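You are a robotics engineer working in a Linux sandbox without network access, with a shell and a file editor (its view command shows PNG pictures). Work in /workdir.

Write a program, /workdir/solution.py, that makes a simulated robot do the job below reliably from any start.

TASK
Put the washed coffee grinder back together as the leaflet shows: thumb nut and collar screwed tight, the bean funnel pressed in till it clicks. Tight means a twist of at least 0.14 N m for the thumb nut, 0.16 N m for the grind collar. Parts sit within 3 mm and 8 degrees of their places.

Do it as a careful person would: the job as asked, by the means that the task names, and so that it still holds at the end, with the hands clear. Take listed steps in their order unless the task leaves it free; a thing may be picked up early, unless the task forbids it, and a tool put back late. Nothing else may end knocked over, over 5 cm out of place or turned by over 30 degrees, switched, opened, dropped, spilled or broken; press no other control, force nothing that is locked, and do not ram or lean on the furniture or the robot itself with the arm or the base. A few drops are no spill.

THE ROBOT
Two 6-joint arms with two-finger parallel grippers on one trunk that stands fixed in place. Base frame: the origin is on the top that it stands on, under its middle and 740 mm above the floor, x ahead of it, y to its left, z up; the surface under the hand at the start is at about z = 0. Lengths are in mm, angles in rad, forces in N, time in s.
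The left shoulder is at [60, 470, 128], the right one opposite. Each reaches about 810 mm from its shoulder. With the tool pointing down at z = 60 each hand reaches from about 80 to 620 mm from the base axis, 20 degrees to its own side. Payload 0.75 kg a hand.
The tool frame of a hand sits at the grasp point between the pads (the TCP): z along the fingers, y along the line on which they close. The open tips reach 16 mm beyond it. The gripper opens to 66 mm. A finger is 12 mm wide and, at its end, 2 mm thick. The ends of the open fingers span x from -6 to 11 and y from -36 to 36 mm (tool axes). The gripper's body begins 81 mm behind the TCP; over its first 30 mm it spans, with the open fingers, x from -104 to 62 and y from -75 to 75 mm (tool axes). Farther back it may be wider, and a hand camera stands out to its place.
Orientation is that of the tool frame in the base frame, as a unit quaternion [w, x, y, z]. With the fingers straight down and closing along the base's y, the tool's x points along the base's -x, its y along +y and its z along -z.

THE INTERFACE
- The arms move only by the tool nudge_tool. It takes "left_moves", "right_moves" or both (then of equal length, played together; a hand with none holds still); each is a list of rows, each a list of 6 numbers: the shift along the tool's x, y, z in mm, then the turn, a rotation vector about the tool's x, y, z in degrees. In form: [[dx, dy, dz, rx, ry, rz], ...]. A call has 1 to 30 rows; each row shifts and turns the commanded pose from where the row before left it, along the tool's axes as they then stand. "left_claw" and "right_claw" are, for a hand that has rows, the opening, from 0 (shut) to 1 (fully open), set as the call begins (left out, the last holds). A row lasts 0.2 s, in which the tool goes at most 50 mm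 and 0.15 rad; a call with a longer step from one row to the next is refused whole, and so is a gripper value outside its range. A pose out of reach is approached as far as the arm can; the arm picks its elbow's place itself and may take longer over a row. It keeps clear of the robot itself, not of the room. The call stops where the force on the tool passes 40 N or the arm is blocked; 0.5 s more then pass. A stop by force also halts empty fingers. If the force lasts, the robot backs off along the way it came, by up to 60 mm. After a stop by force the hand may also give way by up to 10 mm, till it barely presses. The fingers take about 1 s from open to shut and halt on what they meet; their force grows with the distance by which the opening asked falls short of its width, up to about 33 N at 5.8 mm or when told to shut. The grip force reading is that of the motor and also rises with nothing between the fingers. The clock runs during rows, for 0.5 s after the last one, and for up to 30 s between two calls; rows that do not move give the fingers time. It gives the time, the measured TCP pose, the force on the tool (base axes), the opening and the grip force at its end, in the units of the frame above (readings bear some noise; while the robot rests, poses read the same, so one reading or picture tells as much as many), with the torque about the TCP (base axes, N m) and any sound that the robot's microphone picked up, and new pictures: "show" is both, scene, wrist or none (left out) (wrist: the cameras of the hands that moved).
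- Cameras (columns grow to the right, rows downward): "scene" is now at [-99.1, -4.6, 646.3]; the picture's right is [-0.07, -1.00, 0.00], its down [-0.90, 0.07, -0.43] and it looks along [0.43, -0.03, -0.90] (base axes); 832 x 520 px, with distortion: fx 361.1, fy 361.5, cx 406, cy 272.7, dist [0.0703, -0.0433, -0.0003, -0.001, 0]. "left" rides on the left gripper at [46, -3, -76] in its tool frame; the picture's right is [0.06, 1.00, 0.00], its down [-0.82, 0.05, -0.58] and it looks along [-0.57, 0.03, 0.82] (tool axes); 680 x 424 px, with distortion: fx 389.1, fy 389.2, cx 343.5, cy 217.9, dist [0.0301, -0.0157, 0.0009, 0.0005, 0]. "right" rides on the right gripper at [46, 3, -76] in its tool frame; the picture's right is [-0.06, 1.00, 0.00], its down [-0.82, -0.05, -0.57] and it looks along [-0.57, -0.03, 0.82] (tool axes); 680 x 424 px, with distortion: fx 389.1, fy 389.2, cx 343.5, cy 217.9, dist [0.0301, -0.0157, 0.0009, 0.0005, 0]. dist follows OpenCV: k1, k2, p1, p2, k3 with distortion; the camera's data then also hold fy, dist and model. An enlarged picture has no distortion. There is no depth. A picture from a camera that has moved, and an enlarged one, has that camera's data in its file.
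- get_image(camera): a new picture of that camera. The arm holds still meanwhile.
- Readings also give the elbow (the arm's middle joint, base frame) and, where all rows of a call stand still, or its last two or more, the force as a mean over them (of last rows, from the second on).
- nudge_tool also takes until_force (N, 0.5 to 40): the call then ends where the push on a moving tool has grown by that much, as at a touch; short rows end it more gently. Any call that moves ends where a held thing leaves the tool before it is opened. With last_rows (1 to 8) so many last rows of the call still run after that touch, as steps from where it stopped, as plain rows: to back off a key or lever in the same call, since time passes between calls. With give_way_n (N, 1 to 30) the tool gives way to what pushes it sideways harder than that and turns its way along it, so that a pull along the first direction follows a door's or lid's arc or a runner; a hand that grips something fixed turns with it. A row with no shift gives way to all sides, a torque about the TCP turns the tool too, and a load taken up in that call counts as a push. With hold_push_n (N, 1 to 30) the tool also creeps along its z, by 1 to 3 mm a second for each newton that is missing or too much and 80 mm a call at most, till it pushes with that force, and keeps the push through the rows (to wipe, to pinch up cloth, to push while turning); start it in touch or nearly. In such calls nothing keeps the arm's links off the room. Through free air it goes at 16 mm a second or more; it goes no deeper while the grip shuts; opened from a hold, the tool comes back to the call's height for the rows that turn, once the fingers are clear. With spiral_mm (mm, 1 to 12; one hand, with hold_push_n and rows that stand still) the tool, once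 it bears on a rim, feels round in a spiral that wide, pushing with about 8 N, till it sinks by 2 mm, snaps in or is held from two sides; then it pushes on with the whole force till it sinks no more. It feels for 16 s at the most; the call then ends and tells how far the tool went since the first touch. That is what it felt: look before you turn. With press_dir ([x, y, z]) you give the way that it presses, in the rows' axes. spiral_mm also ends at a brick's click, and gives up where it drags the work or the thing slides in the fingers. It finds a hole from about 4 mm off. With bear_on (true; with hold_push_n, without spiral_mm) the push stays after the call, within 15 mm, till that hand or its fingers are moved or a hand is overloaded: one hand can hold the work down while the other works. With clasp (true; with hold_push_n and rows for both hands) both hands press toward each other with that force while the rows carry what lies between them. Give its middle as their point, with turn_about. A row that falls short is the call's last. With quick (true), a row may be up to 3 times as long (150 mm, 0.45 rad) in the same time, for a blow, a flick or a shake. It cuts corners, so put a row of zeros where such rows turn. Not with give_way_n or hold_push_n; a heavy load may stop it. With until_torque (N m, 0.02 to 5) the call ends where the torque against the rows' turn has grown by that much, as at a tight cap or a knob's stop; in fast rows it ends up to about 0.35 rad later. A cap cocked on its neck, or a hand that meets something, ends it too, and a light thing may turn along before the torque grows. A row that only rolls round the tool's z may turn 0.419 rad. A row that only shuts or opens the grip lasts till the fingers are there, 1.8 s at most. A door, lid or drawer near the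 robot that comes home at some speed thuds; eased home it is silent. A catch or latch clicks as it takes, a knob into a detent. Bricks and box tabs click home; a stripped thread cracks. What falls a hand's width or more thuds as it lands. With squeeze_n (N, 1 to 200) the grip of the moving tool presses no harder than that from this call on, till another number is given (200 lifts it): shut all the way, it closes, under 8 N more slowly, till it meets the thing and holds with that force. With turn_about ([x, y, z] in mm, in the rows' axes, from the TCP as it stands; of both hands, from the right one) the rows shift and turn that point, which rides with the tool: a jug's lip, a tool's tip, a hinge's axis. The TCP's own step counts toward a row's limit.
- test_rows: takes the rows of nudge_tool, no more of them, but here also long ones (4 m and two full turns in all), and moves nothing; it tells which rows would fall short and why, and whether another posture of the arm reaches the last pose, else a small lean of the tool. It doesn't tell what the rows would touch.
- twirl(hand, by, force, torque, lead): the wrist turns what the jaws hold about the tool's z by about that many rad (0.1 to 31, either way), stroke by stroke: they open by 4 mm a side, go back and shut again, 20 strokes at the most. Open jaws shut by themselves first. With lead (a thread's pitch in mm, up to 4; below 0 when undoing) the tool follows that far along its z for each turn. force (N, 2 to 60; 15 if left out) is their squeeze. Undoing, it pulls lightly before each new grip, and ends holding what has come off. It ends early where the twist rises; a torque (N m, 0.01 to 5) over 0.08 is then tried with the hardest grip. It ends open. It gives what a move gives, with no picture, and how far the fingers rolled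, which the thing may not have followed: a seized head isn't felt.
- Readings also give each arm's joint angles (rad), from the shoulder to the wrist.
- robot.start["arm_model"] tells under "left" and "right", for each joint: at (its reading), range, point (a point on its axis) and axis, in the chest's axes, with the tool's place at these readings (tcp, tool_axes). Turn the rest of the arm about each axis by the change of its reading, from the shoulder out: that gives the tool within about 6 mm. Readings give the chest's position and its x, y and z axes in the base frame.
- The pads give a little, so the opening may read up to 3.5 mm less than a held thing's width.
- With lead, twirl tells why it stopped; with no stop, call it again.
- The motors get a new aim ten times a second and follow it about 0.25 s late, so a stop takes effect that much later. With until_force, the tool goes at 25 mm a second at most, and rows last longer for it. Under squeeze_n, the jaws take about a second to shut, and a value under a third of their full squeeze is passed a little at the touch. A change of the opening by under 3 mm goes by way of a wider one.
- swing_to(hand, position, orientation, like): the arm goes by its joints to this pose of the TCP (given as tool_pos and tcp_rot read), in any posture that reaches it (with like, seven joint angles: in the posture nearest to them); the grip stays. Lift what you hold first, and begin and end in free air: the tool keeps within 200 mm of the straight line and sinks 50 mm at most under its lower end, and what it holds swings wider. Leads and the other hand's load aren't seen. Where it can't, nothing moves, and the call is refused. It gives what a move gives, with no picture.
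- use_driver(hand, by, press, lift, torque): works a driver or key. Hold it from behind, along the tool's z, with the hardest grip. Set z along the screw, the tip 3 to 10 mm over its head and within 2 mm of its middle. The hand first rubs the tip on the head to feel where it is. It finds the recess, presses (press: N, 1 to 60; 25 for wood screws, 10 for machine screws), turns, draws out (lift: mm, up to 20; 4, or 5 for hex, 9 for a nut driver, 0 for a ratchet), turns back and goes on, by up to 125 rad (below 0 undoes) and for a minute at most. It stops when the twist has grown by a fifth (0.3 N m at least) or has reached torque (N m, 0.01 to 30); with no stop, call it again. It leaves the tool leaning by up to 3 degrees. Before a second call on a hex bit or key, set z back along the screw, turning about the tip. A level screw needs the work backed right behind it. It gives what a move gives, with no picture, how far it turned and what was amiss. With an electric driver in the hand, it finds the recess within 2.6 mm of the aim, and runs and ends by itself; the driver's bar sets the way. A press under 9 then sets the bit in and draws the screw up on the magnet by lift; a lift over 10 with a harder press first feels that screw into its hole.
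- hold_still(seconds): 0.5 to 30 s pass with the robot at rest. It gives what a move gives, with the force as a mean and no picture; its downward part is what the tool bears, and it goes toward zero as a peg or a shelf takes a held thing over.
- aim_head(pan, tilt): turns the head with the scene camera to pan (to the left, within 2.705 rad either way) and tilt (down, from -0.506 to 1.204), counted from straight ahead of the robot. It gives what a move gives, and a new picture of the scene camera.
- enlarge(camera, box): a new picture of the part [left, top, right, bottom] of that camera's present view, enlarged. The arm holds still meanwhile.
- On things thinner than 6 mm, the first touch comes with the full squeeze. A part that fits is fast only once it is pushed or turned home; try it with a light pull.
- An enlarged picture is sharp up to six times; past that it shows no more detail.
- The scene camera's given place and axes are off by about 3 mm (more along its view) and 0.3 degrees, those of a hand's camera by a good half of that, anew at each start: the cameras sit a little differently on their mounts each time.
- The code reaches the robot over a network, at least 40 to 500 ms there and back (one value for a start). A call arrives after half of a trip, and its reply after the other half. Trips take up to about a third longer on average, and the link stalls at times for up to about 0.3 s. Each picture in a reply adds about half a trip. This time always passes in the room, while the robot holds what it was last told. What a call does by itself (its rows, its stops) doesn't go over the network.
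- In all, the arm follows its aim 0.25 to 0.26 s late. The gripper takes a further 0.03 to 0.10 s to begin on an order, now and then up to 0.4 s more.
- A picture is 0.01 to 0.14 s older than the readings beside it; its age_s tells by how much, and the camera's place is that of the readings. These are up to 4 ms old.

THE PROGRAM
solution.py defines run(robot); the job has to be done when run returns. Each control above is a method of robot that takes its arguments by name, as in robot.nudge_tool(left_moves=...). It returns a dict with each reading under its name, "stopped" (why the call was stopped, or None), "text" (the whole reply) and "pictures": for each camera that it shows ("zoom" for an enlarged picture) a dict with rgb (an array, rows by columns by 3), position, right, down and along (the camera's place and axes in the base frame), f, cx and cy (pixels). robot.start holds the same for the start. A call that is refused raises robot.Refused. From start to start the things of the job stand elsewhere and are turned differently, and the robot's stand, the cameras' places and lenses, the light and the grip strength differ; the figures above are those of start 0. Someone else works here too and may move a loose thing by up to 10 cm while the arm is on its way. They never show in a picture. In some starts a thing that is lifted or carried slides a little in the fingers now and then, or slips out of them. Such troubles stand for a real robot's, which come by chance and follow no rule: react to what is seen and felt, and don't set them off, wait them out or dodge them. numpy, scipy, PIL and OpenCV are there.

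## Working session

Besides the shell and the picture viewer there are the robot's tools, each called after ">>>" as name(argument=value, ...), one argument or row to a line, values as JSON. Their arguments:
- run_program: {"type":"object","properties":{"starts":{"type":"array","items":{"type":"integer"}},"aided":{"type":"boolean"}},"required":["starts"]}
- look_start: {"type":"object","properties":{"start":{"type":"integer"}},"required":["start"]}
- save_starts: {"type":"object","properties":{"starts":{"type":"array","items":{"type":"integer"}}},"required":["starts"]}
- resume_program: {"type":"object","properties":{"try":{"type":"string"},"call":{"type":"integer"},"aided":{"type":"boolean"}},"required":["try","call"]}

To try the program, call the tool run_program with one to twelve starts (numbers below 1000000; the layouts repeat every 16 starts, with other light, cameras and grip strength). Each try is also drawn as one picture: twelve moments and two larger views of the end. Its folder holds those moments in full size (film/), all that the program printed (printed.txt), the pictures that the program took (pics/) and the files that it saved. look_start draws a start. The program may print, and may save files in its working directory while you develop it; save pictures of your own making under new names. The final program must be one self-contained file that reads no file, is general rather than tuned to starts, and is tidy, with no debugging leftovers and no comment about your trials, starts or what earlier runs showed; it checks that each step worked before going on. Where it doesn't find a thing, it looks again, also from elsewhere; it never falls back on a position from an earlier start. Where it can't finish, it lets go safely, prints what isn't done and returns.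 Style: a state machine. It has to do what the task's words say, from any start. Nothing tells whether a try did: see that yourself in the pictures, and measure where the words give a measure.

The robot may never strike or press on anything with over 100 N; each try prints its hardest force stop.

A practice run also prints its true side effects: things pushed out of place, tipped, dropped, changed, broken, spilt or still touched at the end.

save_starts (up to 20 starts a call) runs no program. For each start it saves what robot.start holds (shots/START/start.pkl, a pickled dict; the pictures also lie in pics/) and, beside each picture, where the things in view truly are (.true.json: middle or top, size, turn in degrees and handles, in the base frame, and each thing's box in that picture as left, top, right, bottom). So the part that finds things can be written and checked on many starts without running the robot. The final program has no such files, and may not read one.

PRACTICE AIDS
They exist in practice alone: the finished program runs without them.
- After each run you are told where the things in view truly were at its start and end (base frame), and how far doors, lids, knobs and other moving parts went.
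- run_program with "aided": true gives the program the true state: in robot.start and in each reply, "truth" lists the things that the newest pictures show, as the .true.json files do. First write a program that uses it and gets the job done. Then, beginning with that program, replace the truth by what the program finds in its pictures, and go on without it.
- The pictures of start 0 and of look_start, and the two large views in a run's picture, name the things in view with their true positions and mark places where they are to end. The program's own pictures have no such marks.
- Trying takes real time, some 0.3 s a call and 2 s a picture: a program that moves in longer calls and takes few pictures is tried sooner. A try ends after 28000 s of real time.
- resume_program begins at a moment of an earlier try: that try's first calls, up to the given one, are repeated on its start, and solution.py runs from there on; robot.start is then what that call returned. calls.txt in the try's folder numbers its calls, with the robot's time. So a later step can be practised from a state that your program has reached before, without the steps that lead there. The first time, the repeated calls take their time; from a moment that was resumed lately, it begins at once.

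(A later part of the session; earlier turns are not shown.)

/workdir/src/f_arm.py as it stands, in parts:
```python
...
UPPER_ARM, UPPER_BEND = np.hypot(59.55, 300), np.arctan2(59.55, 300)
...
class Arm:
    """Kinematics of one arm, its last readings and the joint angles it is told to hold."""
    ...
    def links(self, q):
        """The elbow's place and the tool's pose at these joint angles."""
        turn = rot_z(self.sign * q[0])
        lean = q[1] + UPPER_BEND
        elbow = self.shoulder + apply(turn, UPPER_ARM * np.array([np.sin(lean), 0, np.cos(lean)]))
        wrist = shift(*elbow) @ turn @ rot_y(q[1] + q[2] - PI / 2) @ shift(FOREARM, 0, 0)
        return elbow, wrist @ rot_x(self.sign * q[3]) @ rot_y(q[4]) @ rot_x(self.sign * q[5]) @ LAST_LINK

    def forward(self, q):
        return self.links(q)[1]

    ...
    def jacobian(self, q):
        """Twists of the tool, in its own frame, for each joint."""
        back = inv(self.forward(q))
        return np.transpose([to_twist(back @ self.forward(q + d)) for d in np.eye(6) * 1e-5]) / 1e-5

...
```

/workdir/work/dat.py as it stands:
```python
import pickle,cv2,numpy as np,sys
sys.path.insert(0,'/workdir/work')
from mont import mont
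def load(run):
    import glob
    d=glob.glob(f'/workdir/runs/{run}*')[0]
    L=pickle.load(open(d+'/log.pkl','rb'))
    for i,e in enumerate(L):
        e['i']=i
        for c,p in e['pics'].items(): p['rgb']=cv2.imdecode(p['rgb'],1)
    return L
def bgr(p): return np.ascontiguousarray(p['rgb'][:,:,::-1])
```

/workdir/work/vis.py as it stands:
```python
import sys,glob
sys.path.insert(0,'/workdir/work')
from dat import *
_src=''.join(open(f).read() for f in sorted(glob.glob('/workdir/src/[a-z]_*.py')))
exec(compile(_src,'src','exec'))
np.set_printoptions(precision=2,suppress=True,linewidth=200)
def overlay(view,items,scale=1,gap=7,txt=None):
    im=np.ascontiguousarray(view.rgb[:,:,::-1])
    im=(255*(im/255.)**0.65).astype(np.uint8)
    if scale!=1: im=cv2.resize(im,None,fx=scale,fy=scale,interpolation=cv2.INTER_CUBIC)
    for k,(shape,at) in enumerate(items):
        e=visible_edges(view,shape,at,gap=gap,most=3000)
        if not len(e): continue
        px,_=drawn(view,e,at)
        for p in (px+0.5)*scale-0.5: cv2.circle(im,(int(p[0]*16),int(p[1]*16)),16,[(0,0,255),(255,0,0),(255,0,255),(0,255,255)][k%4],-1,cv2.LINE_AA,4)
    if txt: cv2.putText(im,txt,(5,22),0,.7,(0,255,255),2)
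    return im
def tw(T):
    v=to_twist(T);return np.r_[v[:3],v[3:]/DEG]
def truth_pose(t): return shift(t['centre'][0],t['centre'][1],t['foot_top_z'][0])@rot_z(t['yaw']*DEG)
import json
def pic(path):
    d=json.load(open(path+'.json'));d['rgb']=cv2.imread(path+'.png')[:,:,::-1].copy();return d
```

>>> run_program(
  starts=[2,9,5],
  aided=true,
)

```text
start 2: the program ran to its end; ended at 206 s after 93 calls; force stops 1, the hardest at 40 N; side effects: grinder chute is still touched; picture: runs/009_start2/film.png
truly, at the start (base frame, mm): dosing cup middle [124.0, -65.0, 31.0], turned -116.0 degrees; grounds chute middle [207.0, 467.0, 22.0], turned -85.0 degrees; sweeper wheel middle [51.0, 272.0, 5.0], turned 123.0 degrees; cone burr middle [425.0, 255.0, 11.0], turned -65.0 degrees; ring burr middle [316.0, 248.0, 12.0], turned -150.0 degrees; silicone seal middle [411.0, 386.0, 5.0], turned 34.0 degrees; finger guard middle [241.0, -254.0, 28.0], turned 114.0 degrees; funnel lid middle [471.0, -316.0, 16.0], turned 82.0 degrees; thumb nut middle [148.0, 205.0, 7.0], turned -111.0 degrees; grind collar middle [151.0, 79.0, 27.0], turned 165.0 degrees; bean funnel middle [378.0, -82.0, 40.0], turned 160.0 degrees; grinder body middle [325.0, 90.0, 99.0], turned -90.0 degrees; leaflet middle [573.0, 402.0, 133.0], turned -86.0 degrees
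truly, at the end (base frame, mm): dosing cup middle [262.0, 90.0, 47.0], turned -44.0 degrees; grounds chute middle [283.0, 89.0, 169.0], turned -90.0 degrees; sweeper wheel middle [51.0, 272.0, 5.0], turned 123.0 degrees; cone burr middle [425.0, 255.0, 11.0], turned -65.0 degrees; ring burr middle [316.0, 248.0, 12.0], turned -150.0 degrees; silicone seal middle [411.0, 386.0, 5.0], turned 34.0 degrees; finger guard middle [241.0, -254.0, 28.0], turned 114.0 degrees; funnel lid middle [471.0, -316.0, 16.0], turned 82.0 degrees; thumb nut middle [148.0, 205.0, 7.0], turned -111.0 degrees; grind collar middle [151.0, 79.0, 27.0], turned 165.0 degrees; bean funnel middle [378.0, -82.0, 40.0], turned 160.0 degrees; grinder body middle [325.0, 90.0, 99.0], turned -90.0 degrees; leaflet middle [573.0, 402.0, 133.0], turned -86.0 degrees
3 n92 s2 [-0.62 -4.69 -0.84 -0.41  0.05  0.24]
#45 101s -- take
#47 104s    fit grounds chute OK 0.77 n151 s2 [-0.25 -0.54  0.99  0.03 -0.1   0.08]
#51 111s    gap 0 -> 22.9 33.2
#53 114s    fit grounds chute OK 0.70 n135 s2 [-0.16 -0.71  1.1  -0.35 -0.08  0.13]
#53 114s -- carry
#54 120s -- align
#55 121s    fit grounds chute OK 0.61 n135 s0 [0.06 0.01 0.13 0.24 0.03 0.13]
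#55 121s    fit grinder body OK 0.81 n282 s2 [ 1.08 -2.21 -2.04 -0.27 -0.04  0.12]
#66 145s    fit grounds chute OK 0.51 n133 s1 [-0.09  0.2  -0.23 -0.5  -0.15 -0.02]
#66 145s    fit grinder body OK 0.86 n108 s0 [ 0.19  0.03  0.01 -0.01 -0.02 -0.03]
#74 160s    aligned [ -3.15  -2.09 132.2 ]
#74 160s -- insert
#75 163s    push [ -3.12  -3.11 131.25] miss [-3.14 -2.79  3.05] F [-7.4, 0.5, 1.5] gap 22.9
#76 166s    push [ -2.97  -4.08 130.75] miss [-3.06 -3.63  4.07] F [-5.7, -3.2, 5.5] gap 22.9
#77 170s    push [ -3.02  -4.44 130.14] miss [-3.19 -3.92  4.96] F [-9.1, 3.4, -0.2] gap 22.9
#78 173s    push [ -3.03  -4.76 129.26] miss [-3.24 -4.2   5.59] F [-8.0, 0.6, 1.4] gap 22.9
#78 173s -- blocked
#78 173s BLOCKED [ -3.03  -4.76 129.26]
#79 174s    TRUTH grounds chute [-3. -5.] [124.0, 180.0] yaw -90.0 tilt 14
#80 177s -- align
#81 179s    fit grounds chute OK 0.54 n164 s4 [-0.57  1.86  1.93 -1.89  0.81  1.  ]
#81 179s    fit grinder body OK 0.78 n231 s0 [ 0.16  0.15  0.2   0.   -0.04  0.01]
#92 203s    fit grounds chute OK 0.51 n160 s0 [-0.11  0.03  0.11  0.03  0.18 -0.08]
#92 203s    fit grinder body OK 0.76 n324 s1 [-0.27 -0.47 -0.19 -0.07  0.06 -0.02]
   #93 nudge_tool !! {'stopped': 'stopped in row 6 (left hand): the force on the tool passed its limit at 40 N (the readings are from after the stop); the commanded pose is now the measured one', 'stops so far': '1, the hardest at 40 N', 'stopped in row 6 (left hand)': 'the force on the tool passed its limit at 40 N (the readings are from after the stop); the commanded pose is now the measured one'}
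Traceback (most recent call last):
  File "solution.py", line 1561, in run
    try: job_run(JOB)
         ~~~~~~~^^^^^
  File "solution.py", line 1553, in job_run
    state=state()
  File "solution.py", line 1377, in align
    rig.settle(arm, self.seat_pose(part.entry + 2.5), rig.belief[part][:3, 3], level=0.45, tries=8)
    ~~~~~~~~~~^^^^^^^^^^^^^^^^^^^^^^^^^^^^^^^^^^^^^^^^^^^^^^^^^^^^^^^^^^^^^^^^^^^^^^^^^^^^^^^^^^^^^
  File "solution.py", line 929, in settle
    raise Trouble("the arm was stopped")
<run_path>.Trouble: the arm was stopped

start 9: the program ran to its end; ended at 59 s after 27 calls; force stops 0; side effects: none; picture: runs/009_start9/film.png
truly, at the start (base frame, mm): dosing cup middle [195.0, -129.0, 31.0], turned -169.0 degrees; grounds chute middle [181.0, 281.0, 22.0], turned 157.0 degrees; sweeper wheel middle [346.0, 352.0, 5.0], turned 40.0 degrees; cone burr middle [195.0, 390.0, 11.0], turned 105.0 degrees; ring burr middle [260.0, 436.0, 12.0], turned -147.0 degrees; silicone seal middle [272.0, 235.0, 5.0], turned -31.0 degrees; finger guard middle [326.0, -193.0, 28.0], turned -169.0 degrees; funnel lid middle [467.0, -346.0, 16.0], turned -175.0 degrees; thumb nut middle [369.0, 240.0, 7.0], turned 154.0 degrees; grind collar middle [434.0, 360.0, 27.0], turned 44.0 degrees; bean funnel middle [489.0, -75.0, 40.0], turned -13.0 degrees; grinder body middle [325.0, 90.0, 99.0], turned -90.0 degrees; leaflet middle [599.0, 390.0, 133.0], turned -90.0 degrees
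truly, at the end (base frame, mm): dosing cup middle [195.0, -129.0, 31.0], turned -169.0 degrees; grounds chute middle [181.0, 281.0, 22.0], turned 157.0 degrees; sweeper wheel middle [346.0, 352.0, 5.0], turned 40.0 degrees; cone burr middle [195.0, 390.0, 11.0], turned 105.0 degrees; ring burr middle [257.0, 439.0, 12.0], turned -148.0 degrees; silicone seal middle [272.0, 235.0, 5.0], turned -31.0 degrees; finger guard middle [326.0, -193.0, 28.0], turned -169.0 degrees; funnel lid middle [467.0, -346.0, 16.0], turned -175.0 degrees; thumb nut middle [369.0, 240.0, 7.0], turned 154.0 degrees; grind collar middle [434.0, 360.0, 27.0], turned 44.0 degrees; bean funnel middle [489.0, -75.0, 40.0], turned -13.0 degrees; leaflet middle [599.0, 390.0, 133.0], turned -90.0 degrees; grinder body middle [325.0, 90.0, 99.0], turned -90.0 degrees
#0 0s -- survey
#4 7s -- calibrate
#6 12s    fit fingers OK 0.91 n198 s5 [ 1.73 -3.44 -1.76  0.02 -0.02  0.23]
#6 12s    fit grinder body OK 0.74 n581 s5 [16.62 16.37 -5.4   3.33 -2.37 -0.25]
#7 14s    gap 36 -> 36.0 0.0
#9 17s    fit fingers OK 0.87 n202 s0 [ 0.02 -0.07  0.02 -0.07 -0.04  0.01]
#9 17s    fit grinder body OK 0.74 n481 s0 [ 1.17  0.55  0.61  0.06 -0.04  0.02]
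#10 19s    gap 36 -> 36.0 0.0
#13 29s    fit fingers OK 0.92 n195 s1 [ 1.96  0.82 -0.17 -0.03 -0.05 -0.03]
#13 29s    fit grinder body OK 0.67 n575 s6 [22.16  0.05 -2.13 -1.29 -4.12 -2.39]
#14 31s    gap 36 -> 36.0 0.1
#16 35s    fit fingers OK 0.82 n198 s0 [ 0.05 -0.   -0.03  0.06 -0.02 -0.02]
#16 35s    fit grinder body OK 0.71 n378 s1 [ 1.14  0.76  0.74  0.05 -0.12 -0.1 ]
#17 36s    gap 36 -> 36.0 0.0
#17 36s left dq [-22.78 -18.62  16.85  68.84 -16.81 -12.58] cam [ 45.58  -1.52 -74.58 -28.11 -26.5   83.43]
#17 36s right dq [-36.22  -7.05   6.96  78.73  18.98 -45.5 ] cam [ 45.42   2.45 -75.9  -26.93 -28.54  90.24]
#17 36s -- choose
#18 42s ===== ring burr left lean 0 rest None
#19 43s    gap 61.8 -> 61.9 0.2
#21 47s    fit fingers OK 0.90 n200 s0 [ 0.06  0.02 -0.12  0.02 -0.01  0.04]
#21 47s    fit ring burr OK 0.77 n103 s1 [ 2.38  1.48 -1.54  0.07 -0.22  0.12]
#21 47s -- take
#23 50s    fit ring burr OK 0.75 n211 s0 [-0.25  0.09  0.24  0.05  0.11  0.24]
#25 54s    gap 0 -> 41.5 32.6
   #26 nudge_tool !! {'stopped': 'stopped in row 5 (left hand): the held thing left the tool; the commanded pose is now the measured one', 'stopped in row 5 (left hand)': 'the held thing left the tool; the commanded pose is now the measured one'}
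#27 58s    fit ring burr BAD 0.18 n142 s0 [-0.35 -0.15 -0.02  0.17  0.49 -0.11]
Traceback (most recent call last):
  File "solution.py", line 1561, in run
    try: job_run(JOB)
         ~~~~~~~^^^^^
  File "solution.py", line 1553, in job_run
    state=state()
  File "solution.py", line 1321, in take
    raise Trouble("the " + part.name + " is not in the hand")
<run_path>.Trouble: the ring burr is not in the hand

start 5: the program ran to its end; ended at 143 s after 98 calls; force stops 0; side effects: grinder sweeper is still touched; picture: runs/009_start5/film.png
truly, at the start (base frame, mm): dosing cup middle [237.0, -198.0, 31.0], turned 173.0 degrees; grounds chute middle [62.0, 93.0, 22.0], turned -110.0 degrees; sweeper wheel middle [386.0, 349.0, 5.0], turned 84.0 degrees; cone burr middle [231.0, 163.0, 11.0], turned -90.0 degrees; ring burr middle [273.0, 360.0, 12.0], turned -95.0 degrees; silicone seal middle [264.0, 436.0, 5.0], turned -64.0 degrees; finger guard middle [167.0, -294.0, 28.0], turned -40.0 degrees; funnel lid middle [413.0, -288.0, 16.0], turned 124.0 degrees; thumb nut middle [136.0, 358.0, 7.0], turned 17.0 degrees; grind collar middle [289.0, 241.0, 27.0], turned 92.0 degrees; bean funnel middle [358.0, -116.0, 40.0], turned -89.0 degrees; grinder body middle [275.0, 40.0, 99.0], turned -90.0 degrees; leaflet middle [533.0, 333.0, 133.0], turned -89.0 degrees
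truly, at the end (base frame, mm): dosing cup middle [237.0, -198.0, 31.0], turned 173.0 degrees; grounds chute middle [62.0, 93.0, 22.0], turned -110.0 degrees; sweeper wheel middle [316.0, 39.0, 203.0], turned 90.0 degrees; cone burr middle [231.0, 163.0, 11.0], turned -90.0 degrees; ring burr middle [273.0, 360.0, 12.0], turned -95.0 degrees; silicone seal middle [264.0, 436.0, 5.0], turned -64.0 degrees; finger guard middle [167.0, -294.0, 28.0], turned -40.0 degrees; funnel lid middle [413.0, -288.0, 16.0], turned 124.0 degrees; thumb nut middle [136.0, 358.0, 7.0], turned 17.0 degrees; grind collar middle [289.0, 241.0, 27.0], turned 92.0 degrees; bean funnel middle [358.0, -116.0, 40.0], turned -89.0 degrees; grinder body middle [275.0, 40.0, 99.0], turned -90.0 degrees; leaflet middle [533.0, 333.0, 133.0], turned -89.0 degrees
.6, -13.9, 4.6] gap 40.6
#63 96s    push [  0.65  -0.62 185.69] miss [ 0.57 -0.59 -0.33] F [8.2, -14.0, 3.9] gap 40.6
#64 98s    push [  0.21  -0.81 184.42] miss [ 0.08 -0.62  5.75] F [2.9, -6.7, 3.0] gap 40.6
#64 98s -- blocked
#64 98s BLOCKED [  0.21  -0.81 184.42]
#65 98s    TRUTH sweeper wheel [ 0.9 -1. ] [182.0, 192.0] yaw 90.0 tilt 1
#66 100s -- align
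#67 101s    fit sweeper wheel OK 0.87 n321 s0 [-0.    0.01 -0.02  0.07 -0.03  0.03]
#67 101s    fit grinder body OK 0.61 n195 s0 [ 0.23 -0.17 -0.01 -0.05 -0.01 -0.04]
#69 104s    fit sweeper wheel OK 0.86 n321 s0 [ 0.01  0.    0.01 -0.02 -0.01  0.01]
#69 104s    fit grinder body OK 0.67 n223 s0 [-0.    0.14  0.03 -0.02 -0.    0.02]
#77 113s    aligned [  0.56   0.74 200.2 ]
#77 113s -- insert
#78 115s    push [  1.1   -0.18 197.39] miss [ 1.03 -0.22  1.2 ] F [7.1, -12.0, 5.0] gap 40.6
#79 117s    push [  0.23  -0.7  193.77] miss [ 0.23 -0.72  0.37] F [5.8, -10.3, 3.0] gap 40.6
#80 119s    push [  0.75  -0.95 185.28] miss [ 0.76 -0.99 -1.49] F [6.6, -13.1, 3.2] gap 40.6
#81 121s    push [  0.02  -0.53 183.75] miss [-0.05 -0.41  5.48] F [4.7, -8.3, 7.1] gap 40.6
#81 121s -- blocked
#81 121s BLOCKED [  0.02  -0.53 183.75]
#82 122s    TRUTH sweeper wheel [ 0.9 -1. ] [182.0, 192.0] yaw 90.0 tilt 1
#83 124s -- align
#84 124s    fit sweeper wheel OK 0.85 n321 s0 [ 0.01  0.    0.01  0.   -0.05  0.05]
#84 124s    fit grinder body OK 0.63 n208 s0 [-0.09 -0.03  0.12 -0.03  0.01  0.02]
#86 127s    fit sweeper wheel OK 0.86 n321 s0 [-0.   -0.    0.01 -0.02  0.02  0.  ]
#86 127s    fit grinder body OK 0.63 n223 s0 [-0.18 -0.05 -0.2   0.01  0.03  0.01]
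#94 136s    aligned [  1.49   0.07 201.15]
#94 136s -- insert
#95 138s    push [  1.68  -0.33 199.52] miss [ 1.59 -0.26  2.38] F [6.0, -11.4, 3.8] gap 40.6
#96 139s    push [  3.77  -0.38 199.36] miss [ 3.63 -0.13  3.87] F [5.6, -9.4, 4.3] gap 40.6
#97 142s    push [  4.82  -0.8  199.33] miss [ 4.64 -0.44  5.34] F [5.4, -8.8, 14.0] gap 40.6
#97 142s -- blocked
#97 142s BLOCKED [  4.82  -0.8  199.33]
#98 143s    TRUTH sweeper wheel [ 5.9 -1. ] [197.0, 208.0] yaw 90.0 tilt 1
Traceback (most recent call last):
  File "solution.py", line 1561, in run
    try: job_run(JOB)
         ~~~~~~~^^^^^
  File "solution.py", line 1553, in job_run
    state=state()
  File "solution.py", line 1601, in blocked
    return _blocked(j)
  File "solution.py", line 1400, in blocked
    raise Trouble("the " + part.name + " does not go in")
<run_path>.Trouble: the sweeper wheel does not go in
```

```bash
cd /workdir
ls runs/009_start2 runs/009_start2/film; ls runs/009_start2/pics | grep png | tr '\n' ' '
```

```text
runs/009_start2:
calls.txt
film
film.png
log.pkl
pics
printed.txt
solution.py

runs/009_start2/film:
00_0s.png
01_10s.png
02_22s.png
03_46s.png
04_64s.png
05_78s.png
06_100s.png
07_113s.png
08_135s.png
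09_160s.png
10_179s.png
11_206s.png
000_left.png 000_right.png 000_scene.png 001_scene.png 005_scene.png 007_left.png 011_left.png 017_right.png 021_right.png 028_left.png 030_left.png 038_left.png 041_left.png 044_left.png 055_left.png 059_left.png 061_left.png 069_left.png 072_left.png 086_left.png 102_left.png 104_left.png 118_left.png 
```

View /workdir/runs/009_start2/film.png

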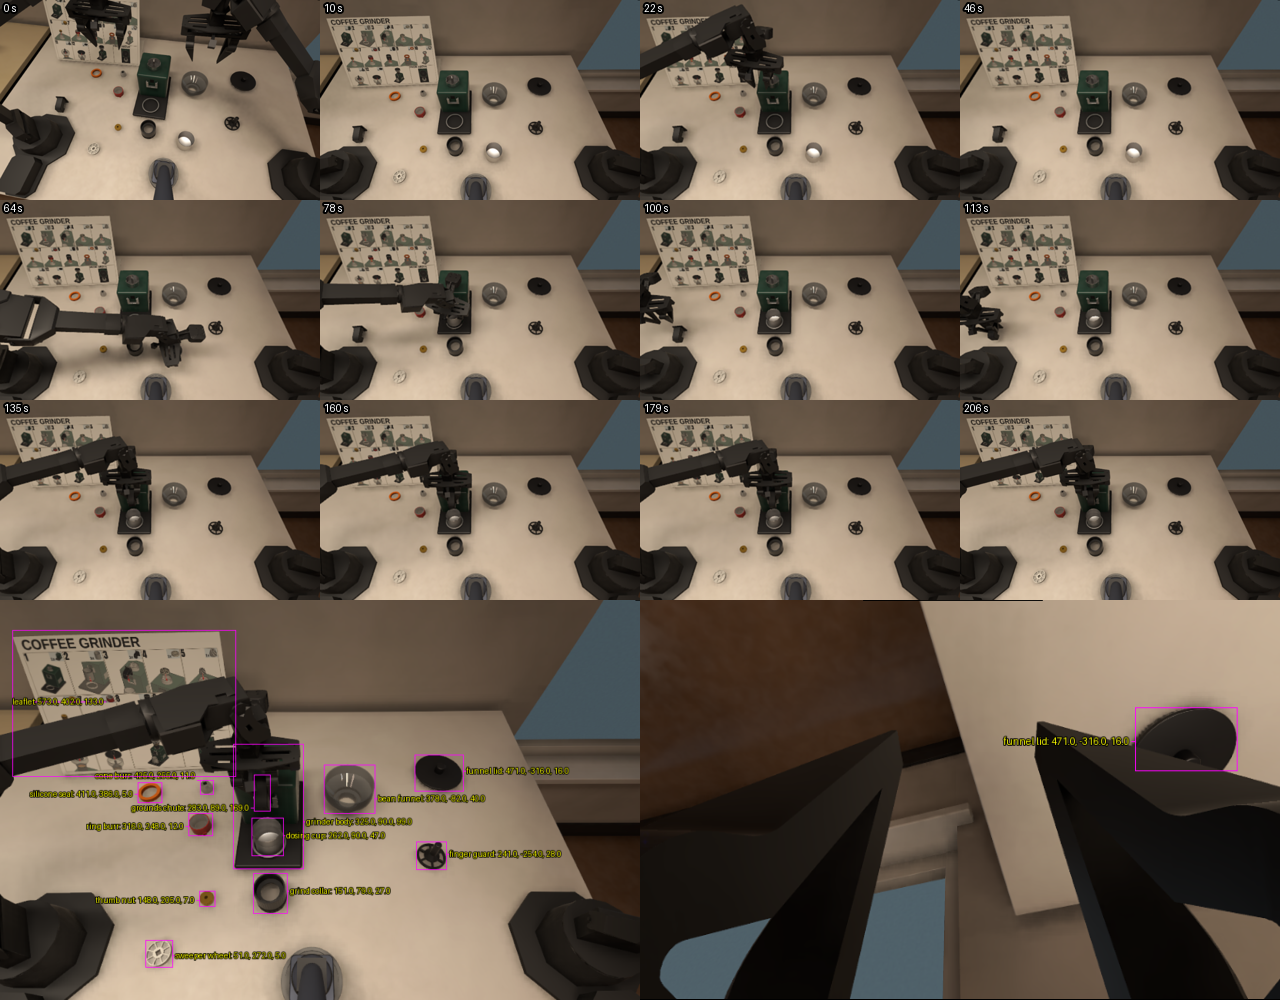

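```bash
cd /workdir/work && cat > t1.py <<'EOF'
from vis import *
np.set_printoptions(precision=1,suppress=True,linewidth=200)
L=pickle.load(open('/workdir/runs/009_start5/log.pkl','rb'))
D=[e[1] for e in L if e[0]=='drive']
for d in D[12:62]:
    print('want',(d['goal']-d['q0'])*1e3,'got',(d['q']-d['q0'])*1e3,'aim-q',(d['aim']-d['q'])*1e3,'' if d['free'] else 'push')
EOF
python t1.py | sed 's/  */ /g'
```

```text
want [ 0. -66.9 -36.3 -6.3 103. 8.6] got [ -4.3 -64. -33.9 -1.2 106.4 -0.7] aim-q [ -0.8 -18.1 -5.5 -17.7 -3.1 14.3] 
want [ 743.3 367.4 -1202.3 -134.6 840.9 867.8] got [ 747.4 370.3 -1211.6 -148.9 849.6 877.6] aim-q [ -3.3 0.3 4.8 -1.3 -10.3 0.5] 
want [ -4.7 -15.2 82.9 17.5 -70.9 -5.6] got [ -4.3 -3.9 72.4 8.4 -67.5 2.4] aim-q [ -6.3 -30.5 21.5 7.8 -15.2 -8.5] 
want [ -0.4 -11.3 10.5 9.1 -3.4 -8. ] got [ -1.9 -8.7 14.8 7.1 -9.9 -11.4] aim-q [ -4.6 -27.4 11.9 5.3 -6.9 -1.1] 
want [ 1.5 -2.7 -4.2 2. 6.6 3.4] got [ 0.3 -7. 2.3 3.1 0.8 1. ] aim-q [ -0.9 -21.4 0. 2.9 -2. 2.3] 
want [ 1.1 2.5 5.3 -1.2 -3.6 2.9] got [ 0.2 -0.6 16.1 -0.6 -12.3 -0.4] aim-q [-0.8 -1.2 1.4 3. -0.2 3.9] 
want [ 0.9 3. -10.8 -0.6 8.7 3.2] got [ 0.2 0.1 -3.6 -0. 7.1 7.5] aim-q [-0.6 -0.1 -7.1 2.8 -0.8 -2.3] 
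want [ 0.7 2.9 -7.2 -0.6 1.6 -4.2] got [-0.2 1.1 -8.3 1.3 8.5 -6.8] aim-q [-0.1 -0.1 -1.4 1.2 -8.8 -0.1] 
want [ 0.9 1.8 1.2 -1.9 -7. 2.5] got [ 0.2 0.5 -0.3 -0. -9.3 -0. ] aim-q [ 0. 0. -0.7 -2.3 -5.2 3.8] 
want [ 0.8 1.3 1.5 -1.9 2.3 2.6] got [ 0. 0.1 2.8 -2. 0.4 6.7] aim-q [ 0.3 0.4 5. -1. -1.5 -1.9] 
want [ 0.7 -0.8 14.6 0.1 -11.9 -3.1] got [-0.3 -0.3 7.6 -2.3 -8.4 -3.9] aim-q [ 0.8 -20.9 12.8 1.3 -9.4 -1.5] push
want [ 1. -1.6 15.6 2.3 -11. 1.4] got [ 3.9 -0.8 15.2 -3.1 -14.3 1.3] aim-q [ -3. -21.1 6.2 7.2 -2.7 0.9] push
want [ -2.9 -2.6 17. 5.4 -11.6 1.3] got [ -0.8 -0.7 19.3 -0.3 -15.8 4.3] aim-q [ -5.7 -22.2 3.7 7.4 -1.7 -2.3] push
want [ -2.1 -4.7 30.6 5.6 -25.6 -0.7] got [ 0.5 -7.1 30.3 0.6 -28.4 -0.1] aim-q [ -6.2 -18. 6.2 6.7 -3.3 0.1] push
want [ -2.6 1.2 19. 4.8 -14.8 0.7] got [-0.6 -5.2 9.9 1.5 -9.7 0.5] aim-q [ -5.6 6. 15. 5.1 -11.1 0.9] push
want [ 0. 10.3 -93.8 0.2 83.2 -6.7] got [ 0.8 8.4 -92.3 -2.7 86.4 -7.2] aim-q [-1. 1.6 -3.6 1.8 -6. -1.7] 
want [-2.2 6. 0.2 4.3 -0.2 -1. ] got [-0.1 -0.2 0.3 0.4 -4.6 -0.8] aim-q [-6.1 6.8 -3. 7.2 -0.2 -2.2] 
want [-2.1 6.1 -0.1 3.9 4.4 -0.3] got [-0.6 7.4 -0.7 5.3 4.2 -0.6] aim-q [-6.3 1.6 -2.3 3.3 -2.8 -1.7] 
want [-1.5 -1.2 0.6 -1.4 0.1 0.4] got [-2.3 0.5 -1.2 0.5 0.5 -2.1] aim-q [-4.5 0.7 -0.8 2.3 -3.3 0.6] 
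want [ 0.8 -3.3 13. -1.1 -9.6 2.9] got [-0.8 -0. 7. -0.2 -7.8 5.4] aim-q [ -3.4 -21.4 11.9 2.7 -8. -0.6] 
want [ 1.6 -3.2 6. -0.8 -1.8 -2.5] got [ 1.2 -0.8 5. -0.2 -5.8 -2.2] aim-q [ -0.6 -21.8 9.1 2.6 -2.9 -2.3] 
want [ 0.4 -2.4 1. -0.6 4. -0.3] got [ 1.3 -0.6 5.5 -0.4 1. -0.4] aim-q [ -1.8 -22. 4. 2.7 0.7 -2. ] 
want [-0.9 -1.8 -4.5 -0.3 3. 0.1] got [-0.4 -0.5 -2.2 0.7 6.7 0.8] aim-q [ -1.7 -22.2 -3.4 2. -4.9 -2.7] 
want [-0.4 -1.3 -2.3 -0.9 -3.7 -0.7] got [-0.1 0.1 -2.1 -0.1 -1.7 -0.1] aim-q [ -1.7 -22.7 -2.2 1.7 -7.7 -2.9] 
want [-0.4 -1.4 -0.2 -0.9 -2. -0.6] got [ 0.3 -0.8 -0.2 -0.5 -0.7 0.1] aim-q [ -2.1 -22.5 -2. 1.9 -7.8 -3.2] 
want [-0.6 -0.6 0. -0.3 -1.3 -0.7] got [-0.1 0.1 -1.3 0.6 0.3 -0. ] aim-q [ -2.2 -22.8 -0.7 1.2 -8.6 -3.4] 
want [-0.5 -0.7 1.3 -0.9 -1.7 -0.7] got [ 0.1 -0.9 -0.2 0. -0.2 0. ] aim-q [ -2.5 -22.2 -0.1 0.9 -9. -3.7] 
want [ -0.6 -1.8 16.3 -0.9 -14.4 0.4] got [ -0.1 -1. 6.1 -0.1 -11.4 -0. ] aim-q [ -2.6 -23. 17.2 0.7 -11. -2.9] push
want [-0.5 -1.5 16.5 -0.8 -8.4 0.8] got [ -0.2 -2.5 13.2 -3.1 -13.6 -0.6] aim-q [ -2.3 -21.3 10.3 3.7 -2.9 -1.8] push
want [-0.2 -0.1 12.7 2.2 -3.2 2.1] got [ 0.1 -0.3 14.2 -0.4 -10.4 0.3] aim-q [ -2.5 -22. 5.4 4.2 -0.8 1.5] push
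want [ -0.4 -2.6 26.9 2.6 -18.3 3.8] got [ 0.2 -3.2 29.5 0.2 -24.8 0.8] aim-q [ -2.6 -21.7 4.4 3.9 -1.6 2.8] push
want [ -0.5 -1.4 25.1 2.3 -19.2 5.1] got [ 0.2 -8.6 18.4 1.6 -18.6 1.7] aim-q [ -2.8 -15.1 13.7 2.2 -8.6 3.1] push
want [ -0. 9.8 -87.9 0.2 77.8 -6.1] got [ -0.3 7.9 -89.5 0. 80.9 -9.3] aim-q [-1.8 -0.3 0.6 1.6 -7.8 -0. ] 
want [ 0.2 7.4 2.4 -1. 2.2 5.3] got [ 0.1 4.3 2.4 -1.1 1.8 4.3] aim-q [-1.9 1.8 7.8 1.7 -6. 2.5] 
want [-0.4 1. 10.9 1.1 -9. 1.4] got [-0.2 1.2 2.3 -1.2 -4.4 0. ] aim-q [ -2.1 -20.4 16.4 3.9 -14. 3.2] 
want [-0.2 -0.2 8.6 2.3 -4.6 1.4] got [ 0.1 -1. 12.7 -0.2 -11.7 9. ] aim-q [ -2.3 -19.4 6.7 5. -3.9 -5.3] 
want [-0.3 0.8 -4.1 2.5 7.2 -7.7] got [-0.6 -0.1 -4.3 0.2 8.5 -8.3] aim-q [ -1.8 -19. 1.5 5.7 -6.5 -2.9] 
want [ 0.3 1. 0.2 2.3 -1.3 0.7] got [ 0. -0.4 -0.3 -0. 0.2 -0. ] aim-q [ -1.7 -18.2 1.9 6.6 -7.1 -2.6] 
want [ 0.3 1.3 0.5 2.3 -1.5 0.7] got [ 0.1 -0.3 -1. 0. 0.3 0.1] aim-q [ -1.7 -17.5 3.1 7.3 -11.1 -2.5] 
want [ 0.2 1.6 1.5 2.3 -1.7 0.6] got [ 0.5 0.1 6.6 7.7 -8.6 -0.2] aim-q [-2.1 3. 5. 0.4 -3.2 -2. ] 
want [-0.3 1.5 -5.1 -5.4 6.8 0.8] got [-0.2 3.9 -6.1 -0. 7. -0.2] aim-q [-2.1 -0.3 1.2 -4.3 -4.4 -1.6] 
want [-0.1 -2.3 1. -5.4 -0.1 1. ] got [-0.3 0.1 -2. -8.9 4.9 -0.5] aim-q [ -1.8 -21.3 3.6 2.6 -9.4 -0.8] 
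want [ 0.1 -4.8 21.2 3.5 -20.8 2.7] got [ 0.1 -1.3 11.9 -0.5 -15.2 0.4] aim-q [ -1.9 -23.1 18.9 7.2 -15. 3.6] push
want [ 0. -4.7 20.7 4. -15.7 3.1] got [ 0.5 -0.5 12.7 3.4 -10.9 2.4] aim-q [ -2.4 -24. 17.7 3.7 -14.2 2. ] push
want [ -0.5 -6.8 34.3 0.5 -28.4 2.6] got [ -0.7 -0.6 29.3 -0. -27.8 0.5] aim-q [ -1.7 -26. 14.8 3.7 -10. 3.4] push
want [ 0.2 -8.6 37.1 0.4 -30.2 4.5] got [ 0.8 -11.7 24.4 -0. -21.5 6.1] aim-q [ -2.6 -16.6 22.4 3.6 -18.2 -0.3] push
want [ 0. 10.3 -91.2 0.1 80.7 -6.4] got [ 0.2 10.2 -89.1 -0.5 79.3 -5. ] aim-q [-2.1 0.4 -0.4 3.8 -4.8 -3.1] 
want [-0.9 1.4 5.6 1.4 -1.3 -4.9] got [-0.1 1.6 4.5 -0. -3.9 0.1] aim-q [-2.8 0.2 9.7 5. -6. -7.4] 
want [-0.9 -0.6 10. 2. -5.5 -4.2] got [ 0.5 -0.1 5.4 1.9 -4.3 0.4] aim-q [-3.7 -0.2 13.5 4.1 -8.8 -8.8] 
want [-1.4 -0.5 4.6 0. -1.2 -4.6] got [-0.2 1.2 3.6 0.2 -2. -6.7] aim-q [-4. -1.5 11.6 3.9 -7.2 -3.7] 
```

```bash
cd /workdir/work && cat > t2.py <<'EOF'
from vis import *
np.set_printoptions(precision=2,suppress=True,linewidth=200)
st=pickle.load(open('/workdir/shots/0/start.pkl','rb'))
def data(run):
    L=pickle.load(open(f'/workdir/runs/{run}/log.pkl','rb'))
    out=[]
    for i,e in enumerate(L):
        if e[0]=='drive' and e[1]['ok']:
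            d=e[1];r=L[i-1][2];s=d['side'];arm=Arm(s,st)
            T=arm.forward(d['q']);J=arm.jacobian(d['q'])
            w=np.r_[T[:3,:3].T@r[s+'_ft_force']/1000,T[:3,:3].T@r[s+'_moment']]
            out.append(dict(d,tau=J.T@w,T=T,J=J,el=arm.links(d['q'])[0],sh=arm.shoulder,F=r[s+'_ft_force']))
        if e[0]=='drive' and not e[1]['ok']: break
    return out
if __name__=='__main__':
  for run in('009_start5','009_start2'):
    D=[d for d in data(run) if d['side']=='left']
    lag=np.array([d['aim']-d['q'] for d in D]);tau=np.array([d['tau'] for d in D]);q=np.array([d['q'] for d in D])
    print(run,len(D))
    for j in range(6):
        G=np.array([d['J'][:3,j]@d['T'][2,:3] for d in D])/1000
        Gr=np.array([d['J'][3:,j]@np.cross([0,0,1],d['T'][2,:3]) for d in D])
        up=np.sin(q[:,1]+UPPER_BEND)
        for nm,A in(('k',np.c_[lag[:,j],np.ones(len(D))]),('kg',np.c_[lag[:,j],np.ones(len(D)),G,Gr,up*(j==1)])):
            c=np.linalg.lstsq(A,tau[:,j],rcond=None)[0];print(' ',j,nm,c,'res %.3f sd %.3f'%((A@c-tau[:,j]).std(),tau[:,j].std()),'range',tau[:,j].min().round(2),tau[:,j].max().round(2))
EOF
python t2.py
```

```text
009_start5 67
  0 k [-6.44  0.09] res 0.236 sd 0.238 range -0.36 0.89
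  0 kg [-6.21e+00  1.05e-01 -2.22e+09 -2.56e+11  0.00e+00] res 0.231 sd 0.238 range -0.36 0.89
  1 k [-23.48  -0.45] res 1.478 sd 1.503 range -5.84 2.34
  1 kg [-27.73   7.17  22.22  22.61  10.73] res 1.387 sd 1.503 range -5.84 2.34
  2 k [-241.33    0.52] res 1.927 sd 2.655 range -6.0 3.9
  2 kg [-252.44   -3.31  -11.05   -3.39    0.  ] res 1.914 sd 2.655 range -6.0 3.9
  3 k [-4.47  0.03] res 0.112 sd 0.114 range -0.21 0.33
  3 kg [    -6.76      0.08 -85011.22  16976.01      0.  ] res 0.111 sd 0.114 range -0.21 0.33
  4 k [48.92 -0.4 ] res 1.806 sd 1.820 range -3.42 2.81
  4 kg [ 2.96e+01 -5.17e+02  5.18e+08 -1.04e+08  0.00e+00] res 1.775 sd 1.820 range -3.42 2.81
  5 k [0.74 0.  ] res 0.029 sd 0.029 range -0.07 0.07
  5 kg [ 9.34e-01  1.00e-03  1.53e+09 -2.28e+10  0.00e+00] res 0.028 sd 0.029 range -0.07 0.07
009_start2 59
  0 k [-67.84   0.12] res 0.385 sd 1.028 range -0.48 3.25
  0 kg [-6.86e+01  1.22e-01 -3.27e+10 -5.41e+10  0.00e+00] res 0.380 sd 1.028 range -0.48 3.25
  1 k [-191.91   -1.48] res 1.889 sd 4.290 range -15.77 3.61
  1 kg [-193.41    7.25   30.47  -10.24    8.24] res 1.705 sd 4.290 range -15.77 3.61
  2 k [-251.61   -0.39] res 1.354 sd 3.134 range -11.04 3.34
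  2 kg [-250.96    0.61    3.59   -1.06    0.  ] res 1.352 sd 3.134 range -11.04 3.34
  3 k [-44.09   0.12] res 0.436 sd 0.676 range -1.26 1.58
  3 kg [    -45.43      -0.97 1175387.66 -234725.89       0.  ] res 0.414 sd 0.676 range -1.26 1.58
  4 k [-13.65  -0.1 ] res 0.967 sd 0.971 range -2.24 2.37
  4 kg [    -13.87      -0.67  526427.25 -105128.06       0.  ] res 0.966 sd 0.971 range -2.24 2.37
  5 k [-4.01  0.02] res 0.057 sd 0.066 range -0.17 0.19
  5 kg [-4.03e+00  2.08e-02  1.58e+07  1.24e+10  0.00e+00] res 0.056 sd 0.066 range -0.17 0.19
```

```bash
cd /workdir/work && cat > t3.py <<'EOF'
from t2 import *
for run,lo in(('009_start5',14),('009_start2',28)):
    L=pickle.load(open(f'/workdir/runs/{run}/log.pkl','rb'))
    R=[(e[1],L[i-1][2]) for i,e in enumerate(L) if e[0]=='drive' and e[1]['ok'] and e[1]['side']=='left'][lo:]
    q=np.array([d['q'] for d,r in R]);keep=np.abs(q-np.median(q,0)).max(1)<.15
    R=[x for x,k in zip(R,keep) if k]
    lag=np.array([d['aim']-d['q'] for d,r in R]);W=np.array([r['left_ft_force']+r['left_moment'] for d,r in R])
    A=np.c_[lag*1e3,np.ones(len(R))]
    C=np.linalg.lstsq(A,W,rcond=None)[0]
    print(run,len(R),np.median(q,0));np.set_printoptions(precision=3);print(C.T);print('res',(A@C-W).std(0),'sd',W.std(0))
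    arm=Arm('left',st);q=np.median(q,0);T=arm.forward(q);J=arm.jacobian(q)
    Jb=np.r_[T[:3,:3]@J[:3]/1000,T[:3,:3]@J[3:]]
    print('J^T C');print(Jb.T@C.T[:,:6]*1e3)
    print('Jv^T C');print(Jb[:3].T@C.T[:3,:6]*1e3)
EOF
python t3.py
```

```text
009_start5 53 [ 1.07  0.42  1.02 -0.06  1.58  0.53]
[[-0.152 -0.257  0.447  0.101  0.57   0.133 -1.156]
 [ 0.358  0.457 -0.81  -0.224 -0.989 -0.183  2.503]
 [-0.08   0.003  0.6    0.198  0.535  0.173  0.102]
 [-0.01  -0.002  0.004  0.012  0.001  0.009 -0.053]
 [ 0.    -0.002  0.005 -0.004  0.005 -0.002  0.019]
 [ 0.001  0.    -0.     0.002 -0.002 -0.002 -0.019]]
res [1.987 3.315 2.304 0.137 0.102 0.026] sd [4.568 8.117 4.496 0.15  0.108 0.028]
J^T C
[[ -24.9     -4.071   11.282   11.042    5.1     -9.765]
 [  -3.805  -51.255 -208.923  -67.777 -159.768  -58.892]
 [  78.788   80.217 -334.402  -94.277 -350.68   -84.636]
 [  -2.509   -0.819   -3.46    -7.171   -4.913  -13.626]
 [  70.225  101.54  -192.347  -45.046 -236.369  -42.268]
 [   1.728    0.028   -0.344   -0.006   -1.64    -2.829]]
Jv^T C
[[ -24.323   -4.07    10.951   12.667    3.116  -11.399]
 [   4.733  -48.962 -214.673  -76.261 -162.878  -65.598]
 [  87.326   82.511 -340.152 -102.761 -353.79   -91.343]
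 [  -7.397    0.135   -6.311    1.743   -9.376   -7.495]
 [  78.668  103.837 -198.088  -53.543 -239.383  -48.806]
 [  -0.      -0.       0.       0.       0.       0.   ]]
009_start2 31 [ 1.063  0.27   1.415 -0.016  1.408  1.028]
[[ 0.206 -0.132  0.191 -0.043  0.153 -0.099 -0.283]
 [ 0.06   0.278 -0.4   -0.043 -0.17   0.074  1.398]
 [-0.22   0.222  0.248  0.601 -0.334 -0.057  1.337]
 [-0.017 -0.001  0.004  0.041 -0.026  0.001 -0.13 ]
 [ 0.011 -0.002  0.    -0.035 -0.007  0.006 -0.044]
 [-0.002  0.001 -0.001  0.004 -0.006 -0.005  0.005]]
res [1.732 3.015 2.357 0.169 0.127 0.029] sd [ 3.432  4.229 12.456  0.323  0.346  0.078]
J^T C
[[ -91.516  -10.409   15.166   21.807  -15.995   27.048]
 [  90.694 -112.289  -89.17  -248.409  130.952   25.009]
 [  47.476    2.088 -175.898 -170.162   24.085   48.087]
 [ -23.439   -5.334    2.929  -39.826   -3.258   14.594]
 [ -16.536   57.716  -86.92     9.751  -67.88    27.057]
 [  -0.526    0.772   -1.395    1.462   -5.223   -4.775]]
Jv^T C
[[ -93.042   -9.607   13.904   26.026  -21.961   22.082]
 [  99.999 -110.894  -92.909 -267.134  157.503   20.986]
 [  56.78     3.483 -179.637 -188.887   50.636   44.063]
 [ -40.565   -4.406    4.609    9.616   -9.067   10.146]
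 [  -7.177   59.096  -90.642   -9.129  -41.227   23.122]
 [  -0.      -0.       0.       0.       0.      -0.   ]]
```

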